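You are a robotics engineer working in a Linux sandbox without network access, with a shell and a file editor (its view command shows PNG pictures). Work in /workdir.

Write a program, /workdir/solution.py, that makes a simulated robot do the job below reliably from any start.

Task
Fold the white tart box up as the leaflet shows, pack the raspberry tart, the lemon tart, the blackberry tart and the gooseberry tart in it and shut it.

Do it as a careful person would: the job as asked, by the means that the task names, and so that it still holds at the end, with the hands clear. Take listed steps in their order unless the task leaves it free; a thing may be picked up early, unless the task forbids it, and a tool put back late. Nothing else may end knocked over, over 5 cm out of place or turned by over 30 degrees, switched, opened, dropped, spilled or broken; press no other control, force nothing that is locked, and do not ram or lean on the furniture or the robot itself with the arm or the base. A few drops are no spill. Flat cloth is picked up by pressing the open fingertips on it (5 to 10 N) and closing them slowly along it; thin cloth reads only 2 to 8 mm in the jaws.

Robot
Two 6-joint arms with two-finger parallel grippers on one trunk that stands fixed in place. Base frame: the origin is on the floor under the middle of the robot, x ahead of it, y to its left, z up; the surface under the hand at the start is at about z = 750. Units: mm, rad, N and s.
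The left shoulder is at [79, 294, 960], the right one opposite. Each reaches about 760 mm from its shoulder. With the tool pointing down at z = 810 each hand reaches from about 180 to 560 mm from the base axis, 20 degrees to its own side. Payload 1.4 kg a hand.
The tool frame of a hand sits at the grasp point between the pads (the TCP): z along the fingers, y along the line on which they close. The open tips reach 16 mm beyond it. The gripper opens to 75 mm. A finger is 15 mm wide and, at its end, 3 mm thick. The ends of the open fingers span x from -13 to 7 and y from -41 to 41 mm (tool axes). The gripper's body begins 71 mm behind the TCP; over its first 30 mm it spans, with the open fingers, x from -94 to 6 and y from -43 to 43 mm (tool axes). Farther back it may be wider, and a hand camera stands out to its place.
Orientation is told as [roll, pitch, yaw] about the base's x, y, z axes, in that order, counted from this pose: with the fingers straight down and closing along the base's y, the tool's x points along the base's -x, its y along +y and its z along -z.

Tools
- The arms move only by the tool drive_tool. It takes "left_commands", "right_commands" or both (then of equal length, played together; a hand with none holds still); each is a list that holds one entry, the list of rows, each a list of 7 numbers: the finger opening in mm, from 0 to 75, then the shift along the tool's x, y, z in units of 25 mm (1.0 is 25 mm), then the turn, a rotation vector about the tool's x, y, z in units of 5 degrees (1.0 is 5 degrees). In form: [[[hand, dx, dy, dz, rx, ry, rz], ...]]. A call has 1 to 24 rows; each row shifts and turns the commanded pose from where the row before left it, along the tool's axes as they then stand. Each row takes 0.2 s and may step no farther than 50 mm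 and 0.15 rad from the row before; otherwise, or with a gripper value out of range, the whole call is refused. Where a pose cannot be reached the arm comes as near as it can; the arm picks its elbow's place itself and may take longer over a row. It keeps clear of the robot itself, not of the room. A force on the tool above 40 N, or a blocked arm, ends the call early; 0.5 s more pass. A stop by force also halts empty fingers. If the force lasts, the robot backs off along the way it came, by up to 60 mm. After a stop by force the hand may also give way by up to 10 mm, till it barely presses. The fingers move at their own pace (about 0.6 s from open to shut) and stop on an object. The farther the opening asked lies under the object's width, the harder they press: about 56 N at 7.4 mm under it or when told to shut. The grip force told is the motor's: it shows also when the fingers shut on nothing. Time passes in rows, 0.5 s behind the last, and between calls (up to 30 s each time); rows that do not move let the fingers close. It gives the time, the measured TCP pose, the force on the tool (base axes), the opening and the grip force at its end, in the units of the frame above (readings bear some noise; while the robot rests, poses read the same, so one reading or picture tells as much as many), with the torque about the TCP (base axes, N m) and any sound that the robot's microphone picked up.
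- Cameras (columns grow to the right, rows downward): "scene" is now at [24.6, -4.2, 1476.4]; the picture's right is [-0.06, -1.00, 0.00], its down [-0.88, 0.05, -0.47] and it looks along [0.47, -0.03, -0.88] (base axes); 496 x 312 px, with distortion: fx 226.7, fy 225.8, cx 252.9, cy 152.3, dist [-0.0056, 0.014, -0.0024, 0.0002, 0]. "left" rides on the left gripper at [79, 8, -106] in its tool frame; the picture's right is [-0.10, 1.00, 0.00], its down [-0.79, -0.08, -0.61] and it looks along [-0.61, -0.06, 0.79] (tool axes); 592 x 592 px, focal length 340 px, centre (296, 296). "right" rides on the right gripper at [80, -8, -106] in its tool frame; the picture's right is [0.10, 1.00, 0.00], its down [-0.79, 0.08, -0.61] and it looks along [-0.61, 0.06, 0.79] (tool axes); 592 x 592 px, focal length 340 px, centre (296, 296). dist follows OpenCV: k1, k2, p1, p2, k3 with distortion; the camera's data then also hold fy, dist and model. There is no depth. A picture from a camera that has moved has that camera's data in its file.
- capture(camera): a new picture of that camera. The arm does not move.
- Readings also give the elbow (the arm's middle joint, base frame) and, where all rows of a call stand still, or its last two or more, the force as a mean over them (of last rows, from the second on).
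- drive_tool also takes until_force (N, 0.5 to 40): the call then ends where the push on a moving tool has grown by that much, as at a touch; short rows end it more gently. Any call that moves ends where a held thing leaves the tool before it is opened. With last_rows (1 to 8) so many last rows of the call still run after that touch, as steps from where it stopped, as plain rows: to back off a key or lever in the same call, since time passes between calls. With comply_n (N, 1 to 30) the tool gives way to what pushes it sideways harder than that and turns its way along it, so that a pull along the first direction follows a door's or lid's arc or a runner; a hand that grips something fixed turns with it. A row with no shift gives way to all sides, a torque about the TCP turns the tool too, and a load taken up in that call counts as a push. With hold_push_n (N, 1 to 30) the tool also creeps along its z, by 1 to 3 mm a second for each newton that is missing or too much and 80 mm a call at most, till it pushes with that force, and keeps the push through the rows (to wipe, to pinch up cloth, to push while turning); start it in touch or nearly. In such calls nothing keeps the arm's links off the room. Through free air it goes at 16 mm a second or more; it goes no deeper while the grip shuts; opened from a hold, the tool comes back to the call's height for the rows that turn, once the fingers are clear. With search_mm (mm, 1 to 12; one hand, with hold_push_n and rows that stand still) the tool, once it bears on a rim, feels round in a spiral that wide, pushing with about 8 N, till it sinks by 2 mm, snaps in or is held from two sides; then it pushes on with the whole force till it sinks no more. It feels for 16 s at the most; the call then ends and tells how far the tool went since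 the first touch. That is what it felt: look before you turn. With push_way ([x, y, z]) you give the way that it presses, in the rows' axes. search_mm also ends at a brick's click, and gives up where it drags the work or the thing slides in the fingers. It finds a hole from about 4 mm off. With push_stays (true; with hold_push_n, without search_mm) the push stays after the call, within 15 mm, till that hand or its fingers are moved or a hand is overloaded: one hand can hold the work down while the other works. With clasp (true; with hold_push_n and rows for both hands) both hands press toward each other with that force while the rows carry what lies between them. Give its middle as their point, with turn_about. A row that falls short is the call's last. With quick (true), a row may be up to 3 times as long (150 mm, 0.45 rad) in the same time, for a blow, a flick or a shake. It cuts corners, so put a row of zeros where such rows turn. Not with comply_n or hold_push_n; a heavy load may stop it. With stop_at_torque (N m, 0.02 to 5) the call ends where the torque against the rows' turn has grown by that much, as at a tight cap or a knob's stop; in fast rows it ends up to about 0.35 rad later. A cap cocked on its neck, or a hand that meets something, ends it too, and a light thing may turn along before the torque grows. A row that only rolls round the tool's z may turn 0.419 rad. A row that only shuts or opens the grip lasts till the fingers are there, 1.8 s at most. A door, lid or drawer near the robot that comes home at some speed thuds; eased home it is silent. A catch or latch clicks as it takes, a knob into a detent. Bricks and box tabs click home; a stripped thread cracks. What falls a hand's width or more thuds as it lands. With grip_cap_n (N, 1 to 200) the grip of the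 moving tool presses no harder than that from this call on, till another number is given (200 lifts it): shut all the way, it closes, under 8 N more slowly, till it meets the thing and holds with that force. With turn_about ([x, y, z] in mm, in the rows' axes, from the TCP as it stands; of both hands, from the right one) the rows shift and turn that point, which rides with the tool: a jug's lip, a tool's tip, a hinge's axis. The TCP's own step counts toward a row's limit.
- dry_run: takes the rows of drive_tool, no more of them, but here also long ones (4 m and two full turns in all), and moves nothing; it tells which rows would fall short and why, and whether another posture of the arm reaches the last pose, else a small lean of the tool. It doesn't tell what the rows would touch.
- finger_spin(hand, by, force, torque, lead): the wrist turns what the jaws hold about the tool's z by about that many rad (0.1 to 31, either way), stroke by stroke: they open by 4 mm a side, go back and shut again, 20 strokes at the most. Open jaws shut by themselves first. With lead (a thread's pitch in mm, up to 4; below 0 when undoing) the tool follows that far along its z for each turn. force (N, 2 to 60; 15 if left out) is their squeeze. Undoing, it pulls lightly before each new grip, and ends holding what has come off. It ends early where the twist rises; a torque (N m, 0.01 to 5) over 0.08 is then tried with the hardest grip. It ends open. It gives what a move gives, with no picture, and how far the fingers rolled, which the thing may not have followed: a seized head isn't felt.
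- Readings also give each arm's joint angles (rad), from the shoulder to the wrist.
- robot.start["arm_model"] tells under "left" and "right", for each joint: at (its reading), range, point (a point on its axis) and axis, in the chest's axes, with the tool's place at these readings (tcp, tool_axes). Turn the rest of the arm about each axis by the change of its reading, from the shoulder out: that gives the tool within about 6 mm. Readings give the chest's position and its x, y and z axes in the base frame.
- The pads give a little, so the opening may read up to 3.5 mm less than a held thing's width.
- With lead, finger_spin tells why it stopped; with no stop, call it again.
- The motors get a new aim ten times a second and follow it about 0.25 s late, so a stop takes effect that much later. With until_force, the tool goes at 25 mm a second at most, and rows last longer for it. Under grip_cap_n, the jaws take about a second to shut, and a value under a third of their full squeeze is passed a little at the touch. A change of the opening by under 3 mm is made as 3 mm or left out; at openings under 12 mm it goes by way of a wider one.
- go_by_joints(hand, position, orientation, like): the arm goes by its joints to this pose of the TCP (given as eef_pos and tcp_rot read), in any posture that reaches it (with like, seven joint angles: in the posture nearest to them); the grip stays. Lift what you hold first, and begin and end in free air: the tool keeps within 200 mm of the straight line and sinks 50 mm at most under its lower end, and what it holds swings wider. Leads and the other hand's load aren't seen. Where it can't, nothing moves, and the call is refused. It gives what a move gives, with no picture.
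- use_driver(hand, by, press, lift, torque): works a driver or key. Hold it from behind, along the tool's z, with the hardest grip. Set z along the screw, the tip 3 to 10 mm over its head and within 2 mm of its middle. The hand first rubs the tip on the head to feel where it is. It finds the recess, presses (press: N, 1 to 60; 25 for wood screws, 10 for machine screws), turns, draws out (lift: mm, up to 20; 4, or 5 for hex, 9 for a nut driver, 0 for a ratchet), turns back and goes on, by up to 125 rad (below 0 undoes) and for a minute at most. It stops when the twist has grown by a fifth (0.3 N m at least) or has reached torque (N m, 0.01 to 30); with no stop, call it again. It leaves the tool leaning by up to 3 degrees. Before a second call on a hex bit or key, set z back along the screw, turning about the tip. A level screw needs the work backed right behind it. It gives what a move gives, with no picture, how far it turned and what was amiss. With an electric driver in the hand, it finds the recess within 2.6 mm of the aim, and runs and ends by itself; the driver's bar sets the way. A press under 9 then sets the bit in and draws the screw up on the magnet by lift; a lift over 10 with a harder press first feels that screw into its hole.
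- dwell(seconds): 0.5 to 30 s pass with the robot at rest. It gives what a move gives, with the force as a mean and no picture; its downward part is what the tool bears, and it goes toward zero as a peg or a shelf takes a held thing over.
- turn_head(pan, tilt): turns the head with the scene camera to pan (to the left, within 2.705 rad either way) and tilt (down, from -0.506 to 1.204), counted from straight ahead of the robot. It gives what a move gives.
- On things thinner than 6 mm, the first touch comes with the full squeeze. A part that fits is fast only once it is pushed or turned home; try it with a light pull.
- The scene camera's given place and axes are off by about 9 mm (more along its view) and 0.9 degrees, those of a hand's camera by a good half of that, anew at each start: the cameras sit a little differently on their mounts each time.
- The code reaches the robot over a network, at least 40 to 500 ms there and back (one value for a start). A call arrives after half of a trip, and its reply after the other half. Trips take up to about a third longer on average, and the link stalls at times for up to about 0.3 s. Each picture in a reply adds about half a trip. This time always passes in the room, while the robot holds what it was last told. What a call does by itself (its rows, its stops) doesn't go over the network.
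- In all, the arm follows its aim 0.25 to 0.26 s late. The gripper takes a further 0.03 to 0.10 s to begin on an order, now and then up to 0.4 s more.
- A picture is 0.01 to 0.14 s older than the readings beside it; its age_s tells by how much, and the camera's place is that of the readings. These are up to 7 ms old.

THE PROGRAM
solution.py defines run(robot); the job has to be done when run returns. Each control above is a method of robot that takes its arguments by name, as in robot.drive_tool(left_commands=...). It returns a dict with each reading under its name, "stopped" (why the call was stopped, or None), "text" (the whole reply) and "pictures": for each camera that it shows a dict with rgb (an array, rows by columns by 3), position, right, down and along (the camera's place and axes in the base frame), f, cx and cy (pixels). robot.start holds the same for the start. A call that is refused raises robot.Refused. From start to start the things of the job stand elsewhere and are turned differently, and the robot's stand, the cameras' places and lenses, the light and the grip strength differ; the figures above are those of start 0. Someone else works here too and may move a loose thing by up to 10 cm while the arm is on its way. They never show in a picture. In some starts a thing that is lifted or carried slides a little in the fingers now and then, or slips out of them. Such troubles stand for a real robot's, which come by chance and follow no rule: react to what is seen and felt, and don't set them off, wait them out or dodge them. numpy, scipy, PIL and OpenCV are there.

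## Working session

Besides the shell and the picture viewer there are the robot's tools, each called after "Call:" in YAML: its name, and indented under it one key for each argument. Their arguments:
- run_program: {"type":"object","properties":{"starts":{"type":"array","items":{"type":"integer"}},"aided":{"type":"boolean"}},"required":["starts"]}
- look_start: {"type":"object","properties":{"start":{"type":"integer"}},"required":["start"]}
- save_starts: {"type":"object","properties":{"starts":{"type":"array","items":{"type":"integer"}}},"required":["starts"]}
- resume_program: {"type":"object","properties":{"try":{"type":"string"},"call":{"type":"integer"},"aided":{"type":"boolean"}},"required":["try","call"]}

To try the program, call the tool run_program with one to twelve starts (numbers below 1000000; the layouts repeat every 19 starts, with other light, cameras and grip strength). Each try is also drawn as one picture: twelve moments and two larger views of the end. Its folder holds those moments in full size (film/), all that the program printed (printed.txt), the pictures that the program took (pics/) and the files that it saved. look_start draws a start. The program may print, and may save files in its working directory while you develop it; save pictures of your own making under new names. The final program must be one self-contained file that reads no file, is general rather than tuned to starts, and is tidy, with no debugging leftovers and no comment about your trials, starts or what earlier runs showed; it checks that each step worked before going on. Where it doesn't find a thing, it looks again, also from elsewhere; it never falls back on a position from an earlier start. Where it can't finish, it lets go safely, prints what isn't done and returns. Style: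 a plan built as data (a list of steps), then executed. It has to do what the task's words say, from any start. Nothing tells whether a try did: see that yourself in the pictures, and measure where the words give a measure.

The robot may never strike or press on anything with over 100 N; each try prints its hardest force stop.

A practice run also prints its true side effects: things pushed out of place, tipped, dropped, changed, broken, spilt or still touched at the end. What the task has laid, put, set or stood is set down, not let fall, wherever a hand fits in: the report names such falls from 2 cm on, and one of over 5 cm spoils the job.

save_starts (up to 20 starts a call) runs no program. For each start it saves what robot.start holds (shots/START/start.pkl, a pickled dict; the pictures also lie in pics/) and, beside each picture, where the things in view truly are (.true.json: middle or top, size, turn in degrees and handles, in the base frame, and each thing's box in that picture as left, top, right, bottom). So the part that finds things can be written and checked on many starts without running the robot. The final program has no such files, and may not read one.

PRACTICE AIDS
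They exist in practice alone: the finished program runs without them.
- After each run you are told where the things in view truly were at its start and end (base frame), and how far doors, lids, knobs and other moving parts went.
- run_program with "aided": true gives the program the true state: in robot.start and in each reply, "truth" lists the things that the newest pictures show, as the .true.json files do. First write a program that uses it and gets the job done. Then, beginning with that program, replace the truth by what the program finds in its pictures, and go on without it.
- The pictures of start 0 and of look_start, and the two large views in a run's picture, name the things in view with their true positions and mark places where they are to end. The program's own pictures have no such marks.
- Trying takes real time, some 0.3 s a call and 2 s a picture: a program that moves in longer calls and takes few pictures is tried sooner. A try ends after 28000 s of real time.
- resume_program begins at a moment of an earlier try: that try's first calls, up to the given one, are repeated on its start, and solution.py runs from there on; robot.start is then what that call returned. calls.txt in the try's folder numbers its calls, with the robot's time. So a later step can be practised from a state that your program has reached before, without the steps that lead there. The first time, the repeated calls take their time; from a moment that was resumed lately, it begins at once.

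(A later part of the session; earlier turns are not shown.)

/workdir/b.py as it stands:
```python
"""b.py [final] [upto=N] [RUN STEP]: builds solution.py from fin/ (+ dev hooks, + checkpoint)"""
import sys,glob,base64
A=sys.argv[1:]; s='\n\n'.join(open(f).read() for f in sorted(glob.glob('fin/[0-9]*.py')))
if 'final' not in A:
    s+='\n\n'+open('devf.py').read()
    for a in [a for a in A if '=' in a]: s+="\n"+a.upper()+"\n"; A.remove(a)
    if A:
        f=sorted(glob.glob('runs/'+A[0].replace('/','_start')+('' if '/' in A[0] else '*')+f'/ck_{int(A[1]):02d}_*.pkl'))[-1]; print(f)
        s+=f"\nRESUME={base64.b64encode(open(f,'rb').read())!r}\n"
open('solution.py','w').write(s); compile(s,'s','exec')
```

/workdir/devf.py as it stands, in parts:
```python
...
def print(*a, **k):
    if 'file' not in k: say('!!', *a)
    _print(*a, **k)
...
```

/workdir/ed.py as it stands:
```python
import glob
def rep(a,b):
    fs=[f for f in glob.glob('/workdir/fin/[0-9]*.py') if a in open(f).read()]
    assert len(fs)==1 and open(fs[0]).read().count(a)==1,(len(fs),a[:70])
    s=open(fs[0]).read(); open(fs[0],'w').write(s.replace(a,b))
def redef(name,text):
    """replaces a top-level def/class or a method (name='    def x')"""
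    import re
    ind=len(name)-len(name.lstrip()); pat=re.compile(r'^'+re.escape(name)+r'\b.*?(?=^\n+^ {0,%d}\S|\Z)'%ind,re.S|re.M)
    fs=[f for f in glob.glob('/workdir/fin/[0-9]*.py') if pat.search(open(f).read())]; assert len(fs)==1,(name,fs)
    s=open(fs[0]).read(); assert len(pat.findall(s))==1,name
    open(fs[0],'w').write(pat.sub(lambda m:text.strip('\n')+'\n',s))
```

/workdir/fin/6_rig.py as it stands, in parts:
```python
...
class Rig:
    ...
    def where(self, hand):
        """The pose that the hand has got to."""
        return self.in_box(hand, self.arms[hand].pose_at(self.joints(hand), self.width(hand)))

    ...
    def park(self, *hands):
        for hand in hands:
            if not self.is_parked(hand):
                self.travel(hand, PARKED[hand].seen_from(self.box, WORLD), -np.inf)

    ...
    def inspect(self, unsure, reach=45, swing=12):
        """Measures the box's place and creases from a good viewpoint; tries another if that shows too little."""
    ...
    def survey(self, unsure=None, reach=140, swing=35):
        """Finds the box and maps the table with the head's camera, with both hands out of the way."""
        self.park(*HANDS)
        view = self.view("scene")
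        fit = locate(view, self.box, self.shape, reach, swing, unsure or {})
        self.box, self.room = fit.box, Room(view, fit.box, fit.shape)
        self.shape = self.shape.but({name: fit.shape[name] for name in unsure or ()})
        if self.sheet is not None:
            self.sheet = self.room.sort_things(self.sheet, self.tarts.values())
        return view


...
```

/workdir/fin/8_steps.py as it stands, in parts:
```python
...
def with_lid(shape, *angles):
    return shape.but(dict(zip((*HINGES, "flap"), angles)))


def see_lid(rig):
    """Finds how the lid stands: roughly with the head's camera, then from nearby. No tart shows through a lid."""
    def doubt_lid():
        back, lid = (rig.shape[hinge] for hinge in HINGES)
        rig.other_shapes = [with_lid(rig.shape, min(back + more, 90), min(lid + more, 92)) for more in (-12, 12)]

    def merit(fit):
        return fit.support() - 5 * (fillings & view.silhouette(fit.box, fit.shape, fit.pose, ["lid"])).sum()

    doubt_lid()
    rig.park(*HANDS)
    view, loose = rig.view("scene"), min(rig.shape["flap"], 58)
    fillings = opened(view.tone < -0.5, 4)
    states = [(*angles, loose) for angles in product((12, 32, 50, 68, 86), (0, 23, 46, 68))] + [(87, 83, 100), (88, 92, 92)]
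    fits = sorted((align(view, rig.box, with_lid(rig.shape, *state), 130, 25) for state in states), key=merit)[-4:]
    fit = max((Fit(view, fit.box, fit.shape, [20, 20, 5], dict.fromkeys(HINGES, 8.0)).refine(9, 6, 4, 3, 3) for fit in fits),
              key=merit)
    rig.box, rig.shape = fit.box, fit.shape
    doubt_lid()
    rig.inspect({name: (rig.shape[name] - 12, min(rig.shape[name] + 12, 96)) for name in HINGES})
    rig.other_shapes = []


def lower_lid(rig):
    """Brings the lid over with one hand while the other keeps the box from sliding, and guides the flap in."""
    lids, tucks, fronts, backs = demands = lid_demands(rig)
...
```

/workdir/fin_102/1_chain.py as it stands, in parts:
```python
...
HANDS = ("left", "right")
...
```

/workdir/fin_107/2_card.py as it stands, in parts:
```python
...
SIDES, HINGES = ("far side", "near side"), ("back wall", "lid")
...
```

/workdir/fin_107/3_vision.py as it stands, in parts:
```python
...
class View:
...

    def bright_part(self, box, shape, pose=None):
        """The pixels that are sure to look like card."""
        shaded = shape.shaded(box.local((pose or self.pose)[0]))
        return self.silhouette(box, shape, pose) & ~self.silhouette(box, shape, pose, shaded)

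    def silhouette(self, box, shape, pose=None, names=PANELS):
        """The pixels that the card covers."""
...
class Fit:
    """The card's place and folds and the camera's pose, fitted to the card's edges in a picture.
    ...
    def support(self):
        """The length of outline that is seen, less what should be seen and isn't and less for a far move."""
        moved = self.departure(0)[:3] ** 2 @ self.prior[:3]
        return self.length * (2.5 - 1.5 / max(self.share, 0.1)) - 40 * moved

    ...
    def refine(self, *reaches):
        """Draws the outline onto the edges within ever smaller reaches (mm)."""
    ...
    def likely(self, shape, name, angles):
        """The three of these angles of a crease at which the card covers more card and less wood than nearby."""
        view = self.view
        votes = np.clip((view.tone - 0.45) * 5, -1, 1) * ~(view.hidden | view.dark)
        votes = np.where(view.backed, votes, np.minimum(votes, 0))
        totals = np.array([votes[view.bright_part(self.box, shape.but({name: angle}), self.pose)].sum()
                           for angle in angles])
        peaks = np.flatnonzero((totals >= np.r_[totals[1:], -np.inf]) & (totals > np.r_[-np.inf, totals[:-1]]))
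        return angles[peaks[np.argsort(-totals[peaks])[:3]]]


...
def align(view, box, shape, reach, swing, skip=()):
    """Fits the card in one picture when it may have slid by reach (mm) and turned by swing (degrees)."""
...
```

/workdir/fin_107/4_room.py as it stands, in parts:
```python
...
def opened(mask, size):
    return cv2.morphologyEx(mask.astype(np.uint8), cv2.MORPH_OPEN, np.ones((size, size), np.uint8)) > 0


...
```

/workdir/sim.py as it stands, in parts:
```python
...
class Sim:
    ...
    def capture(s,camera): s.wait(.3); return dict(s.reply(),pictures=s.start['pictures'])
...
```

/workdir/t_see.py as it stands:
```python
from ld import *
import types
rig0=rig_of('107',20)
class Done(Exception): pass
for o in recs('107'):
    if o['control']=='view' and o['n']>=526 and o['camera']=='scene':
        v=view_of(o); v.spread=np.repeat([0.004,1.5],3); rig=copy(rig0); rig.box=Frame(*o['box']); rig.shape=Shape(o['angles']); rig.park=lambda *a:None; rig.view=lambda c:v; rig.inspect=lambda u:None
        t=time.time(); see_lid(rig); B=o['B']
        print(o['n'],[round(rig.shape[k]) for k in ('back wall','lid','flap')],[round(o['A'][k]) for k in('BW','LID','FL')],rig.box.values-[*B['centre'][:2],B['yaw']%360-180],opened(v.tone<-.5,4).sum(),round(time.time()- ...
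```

```bash
cd /workdir; cat > e3.py <<'E'
from ed import *
redef('def see_lid','''
def see_lid(rig):
    """Finds how the lid stands: roughly with the head's camera, then from nearby. No tart shows through a lid."""
    def doubt_lid():
        back, lid = (rig.shape[hinge] for hinge in HINGES)
        rig.other_shapes = [with_lid(rig.shape, min(back + more, 90), min(lid + more, 92)) for more in (-12, 12)]

    def merit(fit):
        lid = view.silhouette(fit.box, fit.shape, fit.pose, ["lid"])
        return fit.support() + votes[view.bright_part(fit.box, fit.shape, fit.pose)].sum() - 5 * (fillings & lid).sum()

    doubt_lid()
    rig.park(*HANDS)
    view, loose = rig.view("scene"), min(rig.shape["flap"], 58)
    fillings, votes = opened(view.tone < -0.5, 4), 0.4 * view.votes()
    states = [(*angles, loose) for angles in product((20, 36, 52, 68, 86), (0, 17, 34, 51, 68))]
    guesses = [with_lid(rig.shape, *state) for state in states + [(87, 83, 100), (88, 92, 92)]]
    box = max((align(view, rig.box, guess, 130, 25) for guess in guesses[::2]), key=merit).box
    fit = max((Fit(view, box, guess, [8, 8, 3], dict.fromkeys(HINGES, 5.0)).refine(20, 14, 9, 6, 4, 3) for guess in guesses),
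              key=merit)
    rig.box, rig.shape = fit.box, fit.shape
    doubt_lid()
    rig.inspect({name: (rig.shape[name] - 16, min(rig.shape[name] + 16, 96)) for name in HINGES})
    rig.other_shapes = []
''')
rep('''        votes = np.clip((view.tone - 0.45) * 5, -1, 1) * ~(view.hidden | view.dark)
        votes = np.where(view.backed, votes, np.minimum(votes, 0))
''','')
rep('''        view = self.view
        totals''','''        view, votes = self.view, self.view.votes()
        totals''')
rep('''    def bright_part(self''','''    def votes(self):
        """For each pixel, from -1 to 1, how much it speaks for card standing before the table."""
        votes = np.clip((self.tone - 0.45) * 5, -1, 1) * ~(self.hidden | self.dark)
        return np.where(self.backed, votes, np.minimum(votes, 0))

    def bright_part(self''')
E
python3 e3.py; python3 t_see.py
```

```text
528 [19, 18, 56] [34, -1, 52] [ 9.1 10.3  2.5] 27120 4
563 [48, 16, 58] [44, 19, 53] [ 8.4 10.3  0.3] 27488 4
567 [21, 37, 58] [17, 40, 57] [10.6 10.5  0.1] 27197 4
601 [68, 18, 58] [24, 68, 67] [-21.5  23.4   1.8] 27836 4
605 [19, 52, 58] [15, 54, 67] [11.5  9.4  1.4] 27525 4
631 [52, 34, 58] [17, 68, 63] [30.5 54.1  0.4] 28463 4
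637 [68, 51, 58] [17, 68, 63] [19.1  8.6  0.9] 28480 4
638 [86, 17, 58] [17, 68, 63] [19.4  8.6  0.8] 29143 4
642 [68, 51, 58] [21, 74, 63] [18.   7.7  2.4] 31817 4
```

```bash
cd /workdir; python3 - <<'E'
from ed import *
rep('product((20, 36, 52, 68, 86), (0, 17, 34, 51, 68))]','product((31, 45), (0, 17, 34, 51, 68))]')
rep('states + [(87, 83, 100), (88, 92, 92)]]','states + [(68, 45, loose), (86, 45, loose), (86, 68, loose), (87, 83, 100), (88, 92, 92)]]')
rep('for guess in guesses[::2]), key=merit)','for guess in guesses), key=merit)')
E
python3 t_see.py; python3 b.py first=8 tries=2 split=2 095/9 8
```

```text
528 [41, -2, 56] [34, -1, 52] [8.3 9.1 0.6] 27120 3
563 [45, 19, 58] [44, 19, 53] [10.  10.7  0.3] 27488 3
567 [26, 32, 58] [17, 40, 57] [ 8.4  9.7 -0.2] 27197 3
601 [28, 65, 58] [24, 68, 67] [4.9 7.4 1.2] 27836 4
605 [33, 38, 58] [15, 54, 67] [ 8.7 10.4  0.8] 27525 4
631 [32, 69, 58] [17, 68, 63] [27.1 42.9  1.2] 28463 4
637 [86, 45, 58] [17, 68, 63] [19.9  8.5  0.4] 28480 4
638 [86, 45, 58] [17, 68, 63] [20.1  8.4  0.5] 29143 3
642 [68, 45, 58] [21, 74, 63] [19.9  8.1  0.6] 31817 3
runs/095_start9/ck_08_265.pkl
```

Call:
resume_program:
  try: "095_start9"
  call: 265
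  aided: true

```text
start 9: the program ran to its end; ended at 1344 s after 261 calls; force stops 0; side effects: tart box front is still touched; picture: runs/108_start9/film.png
truly, at the start (base frame, mm): white tart box middle [456.0, -169.0, 751.0], turned -167.0 degrees; raspberry tart middle [505.0, 133.0, 763.0], turned 88.0 degrees; lemon tart middle [508.0, 219.0, 763.0], turned 88.0 degrees; blackberry tart middle [419.0, 136.0, 763.0], turned 88.0 degrees; gooseberry tart middle [422.0, 222.0, 763.0], turned 88.0 degrees; white tart box right front ear middle [321.0, -80.0, 751.0], turned to -0.0 degrees (shut 90.0, open 0.0); white tart box right side middle [348.0, -195.0, 751.0], turned to 0.0 degrees (shut 90.0, open 0.0); white tart box front wall middle [429.0, -56.0, 751.0], turned to -0.0 degrees (shut 90.0, open 0.0); white tart box wall top middle [423.0, -29.0, 751.0], turned to -0.0 degrees (shut 90.0, open 0.0); white tart box inner wall middle [417.0, -2.0, 751.0], turned to 0.0 degrees (shut 90.0, open 0.0); white tart box left front ear middle [537.0, -29.0, 751.0], turned to -0.0 degrees (shut 90.0, open 0.0); white tart box right back ear middle [374.0, -307.0, 751.0], turned to 0.0 degrees (shut 90.0, open 0.0); white tart box left side middle [564.0, -144.0, 751.0], turned to 0.0 degrees (shut 90.0, open 0.0); white tart box back wall middle [482.0, -282.0, 751.0], turned to -0.0 degrees (shut 90.0, open 0.0); small baking sheet middle [463.0, 177.0, 755.0], turned 88.0 degrees; white tart box left back ear middle [590.0, -257.0, 751.0], turned to 0.0 degrees (shut 90.0, open 0.0)
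truly, at the end (base frame, mm): white tart box middle [369.0, -104.0, 751.0], turned -172.0 degrees; raspberry tart middle [405.0, -136.0, 762.0], turned 0.0 degrees; white tart box inside top [369.0, -106.0, 753.0], turned -172.0 degrees; lemon tart middle [342.0, -141.0, 762.0], turned 75.0 degrees; blackberry tart middle [400.0, -64.0, 762.0], turned 16.0 degrees; gooseberry tart middle [333.0, -76.0, 762.0], turned 90.0 degrees; white tart box front wall middle [356.0, -13.0, 776.0], turned to 89.5 degrees (shut 90.0, open 0.0); white tart box inner wall middle [357.0, -20.0, 777.0], turned to 98.4 degrees (shut 90.0, open 0.0); white tart box wall top middle [357.0, -17.0, 801.0], turned to 80.7 degrees (shut 90.0, open 0.0); white tart box lid flap middle [376.0, -161.0, 967.0], turned to 44.2 degrees (shut 90.0, open 0.0); white tart box lid middle [382.0, -201.0, 874.0], turned to 53.1 degrees (shut 90.0, open 0.0); white tart box right lid wing middle [301.0, -193.0, 872.0], turned to 99.2 degrees (shut 90.0, open 0.0); white tart box left side middle [454.0, -93.0, 776.0], turned to 91.6 degrees (shut 90.0, open 0.0); white tart box right side middle [283.0, -116.0, 776.0], turned to 91.6 degrees (shut 90.0, open 0.0); white tart box left lid wing middle [457.0, -172.0, 872.0], turned to 100.3 degrees (shut 90.0, open 0.0); white tart box back wall middle [383.0, -210.0, 771.0], turned to 52.5 degrees (shut 90.0, open 0.0)
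truly, parts that move: white tart box right front ear turns from 90 (shut) to 0 (open) degrees: -0 at the start, -0 to 89.6 on the way, 89.6 at the end; white tart box right side turns from 90 (shut) to 0 (open) degrees: 0 at the start, 0 to 91.6 on the way, 91.6 at the end; white tart box front wall turns from 90 (shut) to 0 (open) degrees: -0 at the start, -0 to 89.6 on the way, 89.5 at the end; white tart box wall top turns from 90 (shut) to 0 (open) degrees: -0 at the start, -0 to 80.7 on the way, 80.7 at the end; white tart box inner wall turns from 90 (shut) to 0 (open) degrees: 0 at the start, 0 to 98.4 on the way, 98.4 at the end; white tart box left front ear turns from 90 (shut) to 0 (open) degrees: -0 at the start, -0 to 89.6 on the way, 89.6 at the end; white tart box right back ear turns from 90 (shut) to 0 (open) degrees: 0 at the start, 0 to 90 on the way, 88.1 at the end; white tart box left side turns from 90 (shut) to 0 (open) degrees: 0 at the start, 0 to 91.6 on the way, 91.6 at the end
shut the lid: the box is not where it should be
shut the lid: a wing has caught on the box
```

```bash
cd /workdir; echo "108 1 resume" >/dev/null; W=150 ./L 108 '^ #|spot_tarts' 120 | sed 's/FBe88 FFe90 //; s/IW98 NBe88 NFe90 //; s/ WT81//'
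```

```text
--- 108_start9
== 8 start the near wing #265 t684 B[372,-111,-12] BW34 FBe87 FFe90 FS91 FW90 IW98 NBe87 NFe90 NS91
* best_place [384,-100,-9]->[395,-170,36] hint(410, -170, 12) worth[18] space-5 11s
* choose right comfort67 cost0 near side al0 lean0 f-1 
= #267 hand r25 share0.79 len336 moved[0,12,-2] err[11,23,0] cam[0,0,4]
= #274 hand r45 share0.99 len1032 moved[6,-6,1] err[13,17,3] cam[0,0,2]
* choose right comfort24 cost2 near wing al5 lean0 f1 
= #276 hand r25 share0.95 len292 moved[4,5,-1] err[17,22,2] cam[0,0,0]
= #285 hand r45 share0.99 len1352 moved[1,0,0] err[11,16,2] cam[0,0,1] NW=66/65
== 9 start the far wing #285 t753 B[394,-187,34] BW34 FBe87 FFe90 FS91 FW90 IW98 NBe87 NFe90 NS91 NW65
* best_place [405,-171,36]->[515,-75,-70] hint(410, -150, -70) worth[18] space14 6s
* choose right comfort25 cost2 far side al-45 lean20 f1 
= #287 hand r25 share1.00 len468 moved[-2,2,0] err[9,19,2] cam[0,0,2]
= #295 hand r45 share0.97 len1360 moved[-10,1,1] err[7,18,2] cam[0,0,2]
* choose right comfort21 cost2 far wing al-5 lean36 f1 
= #297 hand r25 share0.96 len1352 moved[4,3,0] err[11,20,1] cam[0,0,1]
= #307 hand r45 share0.99 len1420 moved[2,-7,-1] err[9,17,2] cam[0,0,0] FWg=70/67
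== 10 press the near wing in #307 t819 B[502,-96,-72] BW34 FS92 FW90 FWg67 IW98 NBe87 NFe90 NS91 NW65
* best_place [511,-79,-70]->[475,-110,-26] hint(400, -110, -10) worth[20] space90 
* choose right comfort88 cost1 far side al0 lean20 f1 
= #309 hand r25 share0.96 len736 moved[-1,-1,0] err[8,17,2] cam[0,0,1]
= #316 hand r45 share0.97 len704 moved[2,-3,0] err[11,17,2] cam[0,0,0]
* choose right comfort20 cost0 near wing al0 lean0 f-1 
= #318 hand r25 share0.92 len724 moved[-2,2,0] err[9,18,2] cam[0,0,-1]
= #339 hand r45 share0.90 len1180 moved[-2,1,0] err[7,19,2] cam[0,0,1] NW=99/99
== 11 press the far wing in #339 t884 B[466,-130,-28] BW30 FS92 FW90 FWg67 IW98 LID-2 NBe87 NFe90 NS91 NW99
* best_place [473,-111,-26]->[473,-111,-26] hint(400, -110, -10) worth[20] space90 
* choose right comfort35 cost0 far wing al0 lean0 f1 
= #341 hand r25 share0.97 len932 moved[0,-2,0] err[7,18,2] cam[0,0,2]
= #361 hand r45 share0.98 len1284 moved[0,0,0] err[7,18,2] cam[0,0,2] FWg=101/100
== 12 fold the flap in #361 t929 B[466,-130,-28] BW30 FS92 FW90 FWg100 IW98 LID-2 NBe87 NFe90 NS91 NW99
* best_place [473,-112,-26]->[473,-112,-26] hint(410, -130, 0) worth[20] space90 
* choose right comfort24 cost0 flap al0 lean12 f1 
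= #364 hand r25 share0.88 len728 moved[4,1,-1] err[11,19,2] cam[0,0,0]
= #373 hand r45 share0.94 len1696 moved[2,-5,0] err[10,16,2] cam[0,0,4] FL=57/53
== 13 set the box ready #373 t966 B[469,-132,-28] BW31 FL53 FS92 FW90 FWg100 IW98 LID-2 NBe87 NFe90 NS91 NW99
= #375 scene r140 share0.91 len1796 moved[1,1,0] err[11,17,2] cam[0,0,0]
* find_tarts r[-1,17] l[-7,15] b[-2,14] g[-5,12] sheet[478,202] 
* best_place [480,-115,-26]->[365,-55,8] hint(410, -130, 0) worth[19,19,19,20,20,20,17,20] space10 7s
* choose right comfort43 cost0 near side al0 lean0 f-1 
= #377 hand r25 share1.00 len276 moved[4,1,0] err[15,18,2] cam[0,0,2]
= #384 hand r45 share0.96 len996 moved[0,-5,0] err[9,13,2] cam[0,0,2]
== 14 pack the raspberry tart #384 t998 B[356,-73,6] BW31 FL53 FS92 FW90 FWg100 IW98 LID-2 NBe87 NFe90 NS90 NW99
= #386 scene r140 share0.95 len2180 moved[1,3,1] err[9,15,2] cam[0,0,0]
* find_tarts r[-1,17] l[-7,15] b[-2,14] g[-5,12] sheet[478,204] 
= #388 hand r45 share0.97 len1012 moved[-1,-2,-1] err[8,13,2] cam[0,0,1]
* best_route left comfort4 cost2 z[0,0,-100] x[97,26,0] at[37,-35,12] 
= #400 hand r15 share1.00 len820 moved[-1,-1,0] err[7,12,1] cam[0,0,1]
== 15 pack the lemon tart #406 t1048 B[356,-73,6] BW31 FL53 FS92 FW90 FWg100 IW98 LID-2 NBe87 NFe90 NS90 NW99
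= #409 scene r140 share0.94 len2220 moved[2,3,1] err[9,15,2] cam[0,0,0]
* find_tarts r[9,14] l[-7,15] b[-2,14] g[-5,12] sheet[482,198] 
= #411 hand r45 share0.97 len1072 moved[-2,-2,-1] err[8,13,2] cam[0,0,1]
* best_route left comfort4 cost1 z[0,0,-100] x[-71,-71,0] at[-36,-38,12] 
= #424 hand r15 share1.00 len724 moved[0,2,0] err[7,15,1] cam[0,0,-1]
== 16 pack the blackberry tart #430 t1102 B[356,-73,6] BW31 FL53 FS92 FW90 FWg100 IW98 LID-2 NBe87 NFe90 NS90 NW99
= #432 scene r140 share0.96 len2364 moved[2,1,1] err[10,15,2] cam[0,0,0] FS=98/92
* find_tarts r[9,14] l[7,12] b[-2,14] g[-5,12] sheet[491,208] 
= #434 hand r45 share0.96 len1072 moved[-2,-3,0] err[8,13,2] cam[0,0,1]
* best_route left comfort4 cost1 z[0,0,-100] x[71,71,0] at[36,34,12] 
= #446 hand r15 share0.98 len784 moved[2,-1,0] err[9,12,2] cam[0,0,5]
== 17 pack the gooseberry tart #452 t1151 B[356,-73,6] BW31 FL53 FS92 FW90 FWg100 IW98 LID-2 NBe87 NFe90 NS90 NW99
= #454 scene r140 share0.96 len2312 moved[0,3,0] err[9,15,2] cam[0,0,0] FS=99/92
* find_tarts r[9,14] l[7,12] b[7,14] g[-5,12] sheet[482,203] 
= #456 hand r45 share1.00 len944 moved[-2,-2,0] err[7,14,2] cam[0,0,0]
* best_route left comfort4 cost0 z[0,0,-100] x[-87,50,0] at[-37,34,12] 
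= #469 hand r15 share0.99 len620 moved[-1,-2,0] err[6,12,2] cam[0,0,-1]
== 18 see that all four are in #475 t1200 B[356,-73,6] BW31 FL53 FS92 FW90 FWg100 IW98 LID-2 NBe87 NFe90 NS90 NW99
= #477 hand r45 share0.99 len928 moved[2,1,-1] err[9,12,1] cam[0,0,0]
* choose right comfort28 cost0 z[0,0,-100] x[-100,0,0] at[-3,0,142] 
== 19 shut the lid #480 t1212 B[356,-73,6] BW31 FL53 FS92 FW90 FWg100 IW98 LID-2 NBe87 NFe90 NS90 NW99
* choose left comfort85 cost0 z[0,-42,-91] x[-100,0,0] at[0,60,115] 
* beside right comfort23 cost0 z[64,45,-62] x[-54,84,5] at[0,16,109] gap34 
* beside left comfort25 cost3 z[0,-84,-54] x[0,54,-84] at[0,96,34] gap95 
* beside right comfort62 cost0 z[0,42,-91] x[0,-91,-42] at[0,-97,38] gap80 
= #483 hand r25 share1.00 len536 moved[-1,0,1] err[7,12,2] cam[0,0,-1] FS=98/92 BW=19/31
! travel share right 0.59
= #509 hand r45 share0.93 len1092 moved[-14,-13,1] err[-4,-3,2] cam[0,0,0] BW=66/53 LID=42/54 FL=59/44
* see_lid [66,42,59] B[361,-104,6] BW53 FL44 FS92 FW90 FWg99 IW98 LID54 NBe88 NFe90 NS90 NW98
* choose left comfort88 cost0 z[0,-42,-91] x[-100,0,0] at[0,60,115] 
* beside right comfort12 cost0 z[42,53,-73] x[0,81,59] at[0,16,109] gap34 
* beside left comfort40 cost3 z[0,-84,-54] x[0,54,-84] at[0,96,34] gap95 
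* beside right comfort42 cost0 z[0,42,-91] x[0,-91,-42] at[0,-97,38] gap80 
? #512 locate failed r25 B[361,-104,6] BW53 FL44 FS92 FW90 FWg99 IW98 LID54 NBe88 NFe90 NS90 NW98
!! shut the lid: the box is not where it should be
= #518 hand r45 share0.96 len1340 moved[1,0,1] err[11,9,2] cam[0,0,1] FS=98/92 BW=59/53 LID=48/54 FL=58/44
* choose left comfort85 cost0 z[0,-42,-91] x[-100,0,0] at[0,60,115] 
* beside right comfort35 cost0 z[42,53,-73] x[-64,75,17] at[0,16,109] gap34 
* beside left comfort25 cost3 z[0,-84,-54] x[0,54,-84] at[0,96,34] gap89 
* beside right comfort46 cost0 z[0,42,-91] x[0,-91,-42] at[0,-97,38] gap80 
? #521 locate failed r25 B[361,-104,6] BW53 FL44 FS92 FW90 FWg99 IW98 LID54 NBe88 NFe90 NS90 NW98
!! shut the lid: a wing has caught on the box
!! CRASH 
== end #526 t1344 B[369,-104,8] BW52 FL44 FS92 FW90 FWg100 IW98 LID53 NBe88 NFe90 NS92 NW99
```

```bash
cd /workdir; ./N 108 481 526 | sed 's/FBe8[78] FFe90 //; s/IW98 NBe8[78] NFe90 //; s/ WT81//; s/FS92 FW90 //; s/NS9[0-2] //' | cut -c1-140; ./N 108 318 336 | sed 's/FS92 FW90 //; s/IW98 //; s/NBe87 NFe90 NS91 //; s/FBe88 FFe90 //; s/ WT81//' | cut -c1-120
```

```text
#481 r g[-176,-320,180] e[5,-5,1] w75 G0 F[3,-2,1] B[356,-73,6] BW31 FL53 FWg100 IW98 LID-2 NBe87 NFe90 NW99
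#482 l g[0,111,64] e[-3,2,-4] w50 G0 F[-1,0,3]
= #483 hand r25 share1.00 len536 moved[-1,0,1] err[7,12,2] cam[0,0,-1] FS=98/92 BW=19/31
#484 l g[0,96,34] e[2,1,-4] w50 G0 F[-2,3,3] B[356,-74,6]
! travel share right 0.59
#486 r g[-32,-316,85] e[0,-1,1] w0 G41 F[1,-5,-4] B[356,-75,6]
#488 r g[0,-64,200] e[2,-4,0] w0 G40 F[5,-3,0] LID11
#489 r g[0,-24,168] e[1,-3,1] w0 G41 F[0,-2,3] LID30
#490 r g[0,-3,132] e[0,-3,2] w0 G41 F[-1,-2,2] LID48
#491 r g[0,16,109] e[1,-3,2] w0 G41 F[-3,-2,3] LID62
#492 l g[0,141,54] e[5,0,-4] w50 G0 F[2,-2,-2]
#493 l g[0,75,160] e[4,0,-2] w45 G0 F[-4,3,0]
#494 l g[0,75,87] e[0,2,-2] w45 G2 F[0,2,3] B[358,-85,6] FL41 LID80
#495 r g[0,-14,139] e[6,-1,6] w0 G41 F[0,0,-3] B[358,-86,6]
#497 r g[0,-132,68] e[1,-2,2] w50 G0 F[-5,2,0] BW86 FBe90 NBe89
#498 r g[0,-97,38] e[-1,-14,1] w50 G0 F[-7,-6,5] BW90 FL39 LID76 NBe90
#499 l g[0,68,87] e[0,9,-5] w45 G4 F[-4,11,3] BW86 LID80 NBe89
#500 l g[0,61,87] e[-1,15,-7] w46 G6 F[-3,16,3] FL37 LID81
#501 l g[0,55,87] e[-1,21,-9] w46 G7 F[-3,16,4] FL35 LID82
#502 l g[0,57,68] e[-1,23,-11] w46 G8 F[2,9,4] BW87 FL24 FWg99 LID89
#503 r g[0,-132,68] e[2,-3,2] w50 G0 F[0,0,-3] B[362,-104,6] FL43 LID87
#504 l g[0,60,115] e[5,2,-4] w45 G0 F[0,0,-2] BW85 FBe89 FL44 LID72
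#505 l g[-64,476,180] e[0,0,-2] w75 G0 F[3,0,1] B[361,-104,6] BW64 LID57 NBe88 NW98
#506 r g[-182,-316,180] e[1,-4,2] w75 G0 F[3,-2,1] BW53 FBe88 LID54
#508 r g[-153,-157,207] e[-2,-3,2] w75 G0 F[2,1,2]
= #509 hand r45 share0.93 len1092 moved[-14,-13,1] err[-4,-3,2] cam[0,0,0] BW=66/53 LID=42/54 FL=59/44
* see_lid [66,42,59]
* choose left comfort88 cost0 z[0,-42,-91] x[-100,0,0] at[0,60,115]
* beside right comfort12 cost0 z[42,53,-73] x[0,81,59] at[0,16,109] gap34
* beside left comfort40 cost3 z[0,-84,-54] x[0,54,-84] at[0,96,34] gap95
* beside right comfort42 cost0 z[0,42,-91] x[0,-91,-42] at[0,-97,38] gap80
#510 r g[-167,-272,180] e[2,-2,2] w75 G0 F[-3,2,-2]
#511 l g[0,111,64] e[-3,5,-8] w50 G0 F[0,0,2]
? #512 locate failed r25
!! shut the lid: the box is not where it should be
#513 l g[-3,116,56] e[-1,2,-5] w64 G0 F[-1,2,3]
#514 l g[-3,153,106] e[4,-1,-3] w64 G0 F[0,-1,-3]
#515 l g[-53,520,180] e[4,-1,-2] w75 G0 F[0,-1,-3]
#517 r g[-177,-69,207] e[-1,-3,1] w75 G0 F[1,-1,2]
= #518 hand r45 share0.96 len1340 moved[1,0,1] err[11,9,2] cam[0,0,1] FS=98/92 BW=59/53 LID=48/54 FL=58/44
* choose left comfort85 cost0 z[0,-42,-91] x[-100,0,0] at[0,60,115]
* beside right comfort35 cost0 z[42,53,-73] x[-64,75,17] at[0,16,109] gap34
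* beside left comfort25 cost3 z[0,-84,-54] x[0,54,-84] at[0,96,34] gap89
* beside right comfort46 cost0 z[0,42,-91] x[0,-91,-42] at[0,-97,38] gap80
#519 r g[-185,-282,180] e[1,-3,2] w75 G0 F[-2,2,-2]
#520 l g[0,111,64] e[0,5,-6] w50 G0 F[0,0,3]
? #521 locate failed r25
#522 l g[0,96,34] e[2,2,-5] w50 G0 F[-1,3,3] B[362,-107,7] BW52
#523 r g[-21,-145,206] e[0,-5,-4] w0 G37 F[-3,2,0] B[362,-108,7] LID53
#525 r g[0,18,156] e[1,14,40] w0 G37 F[-4,-6,15] B[365,-103,8]z775 BW65 FWg102 LID61 NW100
#526 r g[-21,-145,206] e[4,-3,1] w0 G37 F[-1,4,1] B[369,-104,8] BW52 FWg100 LID53 NW99
!! shut the lid: a wing has caught on the box
!! CRASH
== end #526 t1344
= #318 hand r25 share0.92 len724 moved[-2,2,0] err[9,18,2] cam[0,0,-1]
#319 r g[-74,-216,95] e[1,-1,-1] w75 G0 F[0,0,3] B[466,-130,-28] BW34 FWg67 NW65
#320 r g[-74,-216,95] e[1,0,-1] w75 G0 F[2,0,2]
#321 r g[-74,-240,3] e[-1,-1,1] w75 G0 F[-1,1,2] B[460,-141,-28]z798 BW31
#322 r g[-74,-240,3] e[1,1,0] w74 G0 F[0,0,16] B[460,-142,-28]z799
#323 r g[-73,-240,11] e[1,1,0] w74 G0 F[-6,-2,12]
#324 r g[-71,-240,10] e[1,0,1] w69 G0 F[-6,-1,14]
#325 r g[-68,-240,12] e[1,0,1] w66 G0 F[-6,-1,14] NW73
#326 r g[-65,-240,14] e[0,0,1] w62 G0 F[-7,-1,17] NW82
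#327 r g[-62,-240,16] e[0,0,1] w55 G0 F[-5,-1,17] NW94
#328 r g[-58,-240,16] e[0,0,2] w50 G0 F[-4,0,19] NW103
#329 r g[-55,-240,16] e[-1,0,2] w43 G0 F[-5,-1,18] NW114
#330 r g[-51,-240,14] e[-1,0,2] w37 G0 F[-5,0,18] NW123
#331 r g[-49,-240,12] e[-2,0,3] w31 G0 F[0,0,17] NW130
#332 r g[-47,-240,10] e[-3,1,3] w25 G0 F[2,1,14] NW142
#333 r g[-46,-240,7] e[-5,1,2] w22 G0 F[1,1,16] NW152
#334 r g[-46,-240,5] e[-6,1,1] w18 G0 F[1,1,17] NW166
#335 dwell
#336 r g[-71,-240,10] e[-5,1,1] w69 G0 F[-1,1,16] NW99
```

```bash
cd /workdir; ls runs/081*/; tail -22 runs/081*/log.txt | cut -c1-200; ls runs/108_start9/film
```

```text
calls.txt
ck_at_332.pkl
ck_at_333.pkl
ck_at_334.pkl
ck_at_335.pkl
ck_at_336.pkl
ck_at_337.pkl
ck_at_338.pkl
ck_at_339.pkl
ck_at_340.pkl
ck_at_341.pkl
ck_at_342.pkl
ck_at_343.pkl
ck_at_344.pkl
ck_at_345.pkl
ck_at_346.pkl
ck_at_347.pkl
ck_at_348.pkl
ck_at_349.pkl
ck_at_350.pkl
ck_at_351.pkl
ck_at_352.pkl
ck_at_353.pkl
ck_at_354.pkl
ck_at_355.pkl
ck_at_356.pkl
ck_at_357.pkl
ck_at_358.pkl
ck_at_359.pkl
ck_at_360.pkl
ck_at_361.pkl
ck_at_362.pkl
ck_at_363.pkl
ck_at_364.pkl
ck_at_365.pkl
film
film.png
log.txt
pics
printed.txt
rec.pkl
solution.py
#344 r g[0,-14,139] e[7.8,0.7,1.7] w0 F[1,1,-3] r[0,-2,-1] M[4,-3,-11] G38 B423,-136,751,1 BW90 FL59 FW90 IW99 LID71 NBe90 NFe90 NS89 NW87 WT80 
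#345 r g[-10,-110,68] e[4.1,0.3,-0.6] w50 F[-5,1,0] r[0,-1,-1] M[-4,-4,-2] G0 B423,-136,751,1 BW90 FBe90 FL59 FW90 IW98 LID72 NBe90 NFe90 NW87 WT80 
#346 r g[0,-122,68] e[3.5,-0.8,-1.0] w50 F[-5,1,1] r[0,-1,-1] M[-7,1,-6] G0 B423,-137,751,1 BW90 FBe90 FL59 FW90 IW98 LID72 NBe90 NFe90 NW87 WT80 
#347 r g[0,-97,38] e[0.9,-5.4,-1.5] w50 F[1,-5,7] r[-1,-1,0] M[19,23,18] G0 B423,-136,751,0 BW90 FBe90 FL60 FW90 IW98 LID72 NBe90 NFe90 NW87 WT80 
#348 r g[0,-97,38] e[0.9,-5.4,-1.5] w50 F[1,-5,7] r[-1,-1,0] M[19,23,18] G0 B423,-136,751,0 BW90 FBe90 FL60 FW90 IW98 LID72 NBe90 NFe90 NW87 WT80 
#349 l g[0,68,87] e[0.3,-0.6,5.0] w45 F[-3,4,2] r[0,-1,0] M[17,2,-1] G0 r g[0,-97,38] e[1.0,-4.6,-1.5] w50 F[0,-3,4] r[-1,-1,0] M[5,8,10] G0 B424,-135,751,0 BW90 FBe90 FL78 FW90 IW98 LID69 NBe90 NFe90
#350 r g[0,-97,38] e[1.0,-4.6,-1.5] w50 F[0,-3,4] r[-1,-1,0] M[5,8,10] G0 B424,-135,751,0 BW90 FBe90 FL78 FW90 IW98 LID69 NBe90 NFe90 NW87 WT80 
#351 l g[0,61,87] e[0.2,-2.8,5.2] w45 F[-8,8,1] r[-1,0,0] M[5,-9,-4] G1 r g[0,-97,38] e[1.0,-4.6,-1.5] w50 F[0,-3,6] r[-1,-1,0] M[8,7,14] G0 B424,-135,751,0 BW90 FBe90 FL94 FW90 IW98 LID68 NBe90 NFe90
#352 r g[0,-97,38] e[1.0,-4.6,-1.5] w50 F[0,-3,6] r[-1,-1,0] M[8,7,14] G0 B424,-135,751,0 BW90 FBe90 FL94 FW90 IW98 LID68 NBe90 NFe90 NW87 WT80 
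#353 l g[0,55,87] e[0.3,-1.7,5.2] w45 F[-8,8,1] r[-1,0,0] M[3,-7,-5] G1 r g[0,-97,38] e[1.0,-4.6,-1.5] w50 F[0,-4,5] r[-1,-1,0] M[7,6,11] G0 B424,-135,751,0 BW90 FBe90 FL103 FW90 IW98 LID68 NBe90 NFe9
#354 r g[0,-97,38] e[1.0,-4.6,-1.5] w50 F[0,-4,5] r[-1,-1,0] M[7,6,11] G0 B424,-135,751,0 BW90 FBe90 FL103 FW90 IW98 LID68 NBe90 NFe90 NW87 WT80 
#355 l g[0,57,68] e[0.7,1.5,4.3] w46 F[-2,2,2] r[0,0,0] M[0,6,-1] G3 r g[0,-97,38] e[1.0,-4.5,-1.6] w50 F[-1,-3,5] r[-1,-1,0] M[-3,11,8] G0 B424,-135,751,0 BW90 FBe90 FL98 FW90 IW98 LID76 NBe90 NFe90 
#356 r g[0,-97,38] e[1.0,-4.5,-1.6] w50 F[-1,-3,5] r[-1,-1,0] M[-3,11,8] G0 B424,-135,751,0 BW90 FBe90 FL98 FW90 IW98 LID76 NBe90 NFe90 NW87 WT80 
#357 l g[-1,71,69] e[0.0,0.0,0.0] w45 F[1,-1,0] r[0,0,0] M[2,-3,0] G0 r g[0,-97,38] e[2.6,-2.2,-1.0] w50 F[0,0,1] r[0,-1,0] M[2,-1,2] G0 B422,-127,751,0 BW86 FBe89 FL91 FW90 IW98 LID82 NBe89 NFe90 NW8
#358 r g[0,-97,38] e[2.6,-2.2,-1.0] w50 F[0,0,1] r[0,-1,0] M[2,-1,2] G0 B422,-127,751,0 BW86 FBe89 FL91 FW90 IW98 LID82 NBe89 NFe90 NW87 WT80 stopped in row 4 (left hand): the held thing left the tool
#359 l g[0,82,42] e[-2.6,-8.5,17.3] w44 F[3,2,17] r[-4,1,0] M[37,-15,1] G0 r g[0,-97,38] e[2.7,-2.2,-1.0] w50 F[0,-1,0] r[0,-1,0] M[2,-1,-1] G0 B423,-126,751,0 BW87 FBe89 FL92 FW90 IW98 LID84 NBe89 NF
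#360 l g[0,82,42] e[-2.6,-8.5,17.3] w44 F[3,2,17] r[-4,1,0] M[37,-15,1] G0 r g[0,-97,38] e[2.7,-2.2,-1.0] w50 F[0,-1,0] r[0,-1,0] M[2,-1,-1] G0 B423,-126,751,0 BW87 FBe89 FL92 FW90 IW98 LID84 NBe89 NF
#361 l g[0,92,112] e[2.4,-2.5,-1.2] w45 F[0,0,-3] r[-1,0,0] M[-8,-4,3] G0 r g[0,-97,38] e[2.7,-2.2,-1.0] w50 F[0,0,0] r[0,-1,0] M[1,2,-1] G0 B423,-123,751,-1 BW87 FBe89 FL91 FW90 IW98 LID84 NBe89 NFe9
#362 r g[0,-122,68] e[4.1,-2.3,-3.1] w50 F[0,1,-3] r[0,-1,0] M[-5,-1,-6] G0 B423,-123,751,-1 BW87 FBe89 FL91 FW90 IW98 LID84 NBe89 NFe90 NW87 WT80 
#363 B423,-123,751,-1 BW87 FBe89 FL91 FW90 IW98 LID84 NBe89 NFe90 NW87 WT80 
#364 r g[0,-122,68] e[2.6,-3.0,-1.0] w50 F[2,0,-1] r[0,-1,0] M[-5,-2,-2] G0 B423,-123,751,-1 BW87 FBe89 FL91 FW90 IW98 LID84 NBe89 NFe90 NW87 WT80 
#365 B423,-123,751,-1 BW87 FBe89 FL91 FW90 IW98 LID84 NBe89 NFe90 NW87 WT80 
00_685s.png
01_723s.png
02_810s.png
03_853s.png
04_947s.png
05_970s.png
06_1055s.png
07_1107s.png
08_1217s.png
09_1285s.png
10_1307s.png
11_1344s.png
```

```bash
cd /workdir; grep -nE "^ ?(49[0-9]|50[0-4])\b" runs/108_start9/calls.txt | cut -c1-90; head -3 runs/108_start9/calls.txt; cat > solution.py <<'E'
def run(robot):
    r = robot.capture(camera="left")
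    print([ (t['name'][15:], t.get('now'), t['centre']) for t in r['truth'] if any(k in t['name'] for k in ('lid','back wall'))])
E
```

```text
490:490 1245.2 s drive_tool
491:491 1247.0 s drive_tool
492:492 1248.0 s drive_tool
493:493 1252.2 s drive_tool
494:494 1255.2 s drive_tool
495:495 1256.2 s drive_tool
496:496 1261.7 s drive_tool
497:497 1262.7 s drive_tool
498:498 1264.8 s drive_tool
499:499 1266.4 s drive_tool
500:500 1267.8 s drive_tool
501:501 1269.2 s drive_tool
502:502 1271.0 s drive_tool
503:503 1273.4 s drive_tool
504:504 1275.8 s drive_tool
1 1.7 s drive_tool
2 5.9 s drive_tool
3 7.0 s turn_head
```

Call:
resume_program:
  try: "108_start9"
  call: 494
  aided: true

```text
start 9: the program ran to its end; ended at 1255 s after 1 calls; force stops 0; side effects: tart box lid is still touched; tart box flap is still touched; picture: runs/109_start9/film.png
truly, at the start (base frame, mm): white tart box middle [456.0, -169.0, 751.0], turned -167.0 degrees; raspberry tart middle [505.0, 133.0, 763.0], turned 88.0 degrees; lemon tart middle [508.0, 219.0, 763.0], turned 88.0 degrees; blackberry tart middle [419.0, 136.0, 763.0], turned 88.0 degrees; gooseberry tart middle [422.0, 222.0, 763.0], turned 88.0 degrees; white tart box right front ear middle [321.0, -80.0, 751.0], turned to -0.0 degrees (shut 90.0, open 0.0); white tart box right side middle [348.0, -195.0, 751.0], turned to 0.0 degrees (shut 90.0, open 0.0); white tart box front wall middle [429.0, -56.0, 751.0], turned to -0.0 degrees (shut 90.0, open 0.0); white tart box wall top middle [423.0, -29.0, 751.0], turned to -0.0 degrees (shut 90.0, open 0.0); white tart box inner wall middle [417.0, -2.0, 751.0], turned to 0.0 degrees (shut 90.0, open 0.0); white tart box left front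 ear middle [537.0, -29.0, 751.0], turned to -0.0 degrees (shut 90.0, open 0.0); white tart box right back ear middle [374.0, -307.0, 751.0], turned to 0.0 degrees (shut 90.0, open 0.0); white tart box left side middle [564.0, -144.0, 751.0], turned to 0.0 degrees (shut 90.0, open 0.0); white tart box back wall middle [482.0, -282.0, 751.0], turned to -0.0 degrees (shut 90.0, open 0.0); small baking sheet middle [463.0, 177.0, 755.0], turned 88.0 degrees; white tart box left back ear middle [590.0, -257.0, 751.0], turned to 0.0 degrees (shut 90.0, open 0.0)
truly, at the end (base frame, mm): white tart box middle [358.0, -85.0, 751.0], turned -174.0 degrees; white tart box lid flap middle [348.0, 5.0, 834.0], turned to 40.9 degrees (shut 90.0, open 0.0); white tart box wall top middle [348.0, 3.0, 801.0], turned to 80.7 degrees (shut 90.0, open 0.0); white tart box lid middle [359.0, -96.0, 822.0], turned to 79.7 degrees (shut 90.0, open 0.0); white tart box inner wall middle [348.0, -1.0, 777.0], turned to 98.4 degrees (shut 90.0, open 0.0); white tart box front wall middle [347.0, 6.0, 776.0], turned to 89.5 degrees (shut 90.0, open 0.0); white tart box right front ear middle [291.0, -4.0, 776.0], turned to 89.6 degrees (shut 90.0, open 0.0); white tart box right lid wing middle [279.0, -97.0, 804.0], turned to 99.0 degrees (shut 90.0, open 0.0); white tart box right side middle [272.0, -95.0, 776.0], turned to 90.5 degrees (shut 90.0, open 0.0); white tart box back wall middle [368.0, -178.0, 776.0], turned to 86.1 degrees (shut 90.0, open 0.0); white tart box right back ear middle [309.0, -180.0, 776.0], turned to 89.4 degrees (shut 90.0, open 0.0); small baking sheet middle [463.0, 178.0, 755.0], turned 88.0 degrees
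truly, parts that move: white tart box right front ear turns from 90 (shut) to 0 (open) degrees: -0 at the start, -0 to 89.6 on the way, 89.6 at the end; white tart box right side turns from 90 (shut) to 0 (open) degrees: 0 at the start, 0 to 90.6 on the way, 90.5 at the end; white tart box front wall turns from 90 (shut) to 0 (open) degrees: -0 at the start, -0 to 89.5 on the way, 89.5 at the end; white tart box wall top turns from 90 (shut) to 0 (open) degrees: -0 at the start, -0 to 80.7 on the way, 80.7 at the end; white tart box inner wall turns from 90 (shut) to 0 (open) degrees: 0 at the start, 0 to 98.4 on the way, 98.4 at the end; white tart box left front ear turns from 90 (shut) to 0 (open) degrees: -0 at the start, -0 to -0 on the way, -0 at the end; white tart box right back ear turns from 90 (shut) to 0 (open) degrees: 0 at the start, 0 to 89.4 on the way, 89.4 at the end; white tart box left side turns from 90 (shut) to 0 (open) degrees: 0 at the start, 0 to 91.6 on the way, 91.5 at the end
[('lid flap', 40.9, [348.0, 5.0, 834.0]), ('lid', 79.7, [359.0, -96.0, 822.0]), ('right lid wing', 99.0, [279.0, -97.0, 804.0]), ('left lid wing', 100.3, [436.0, -80.0, 804.0])]
```

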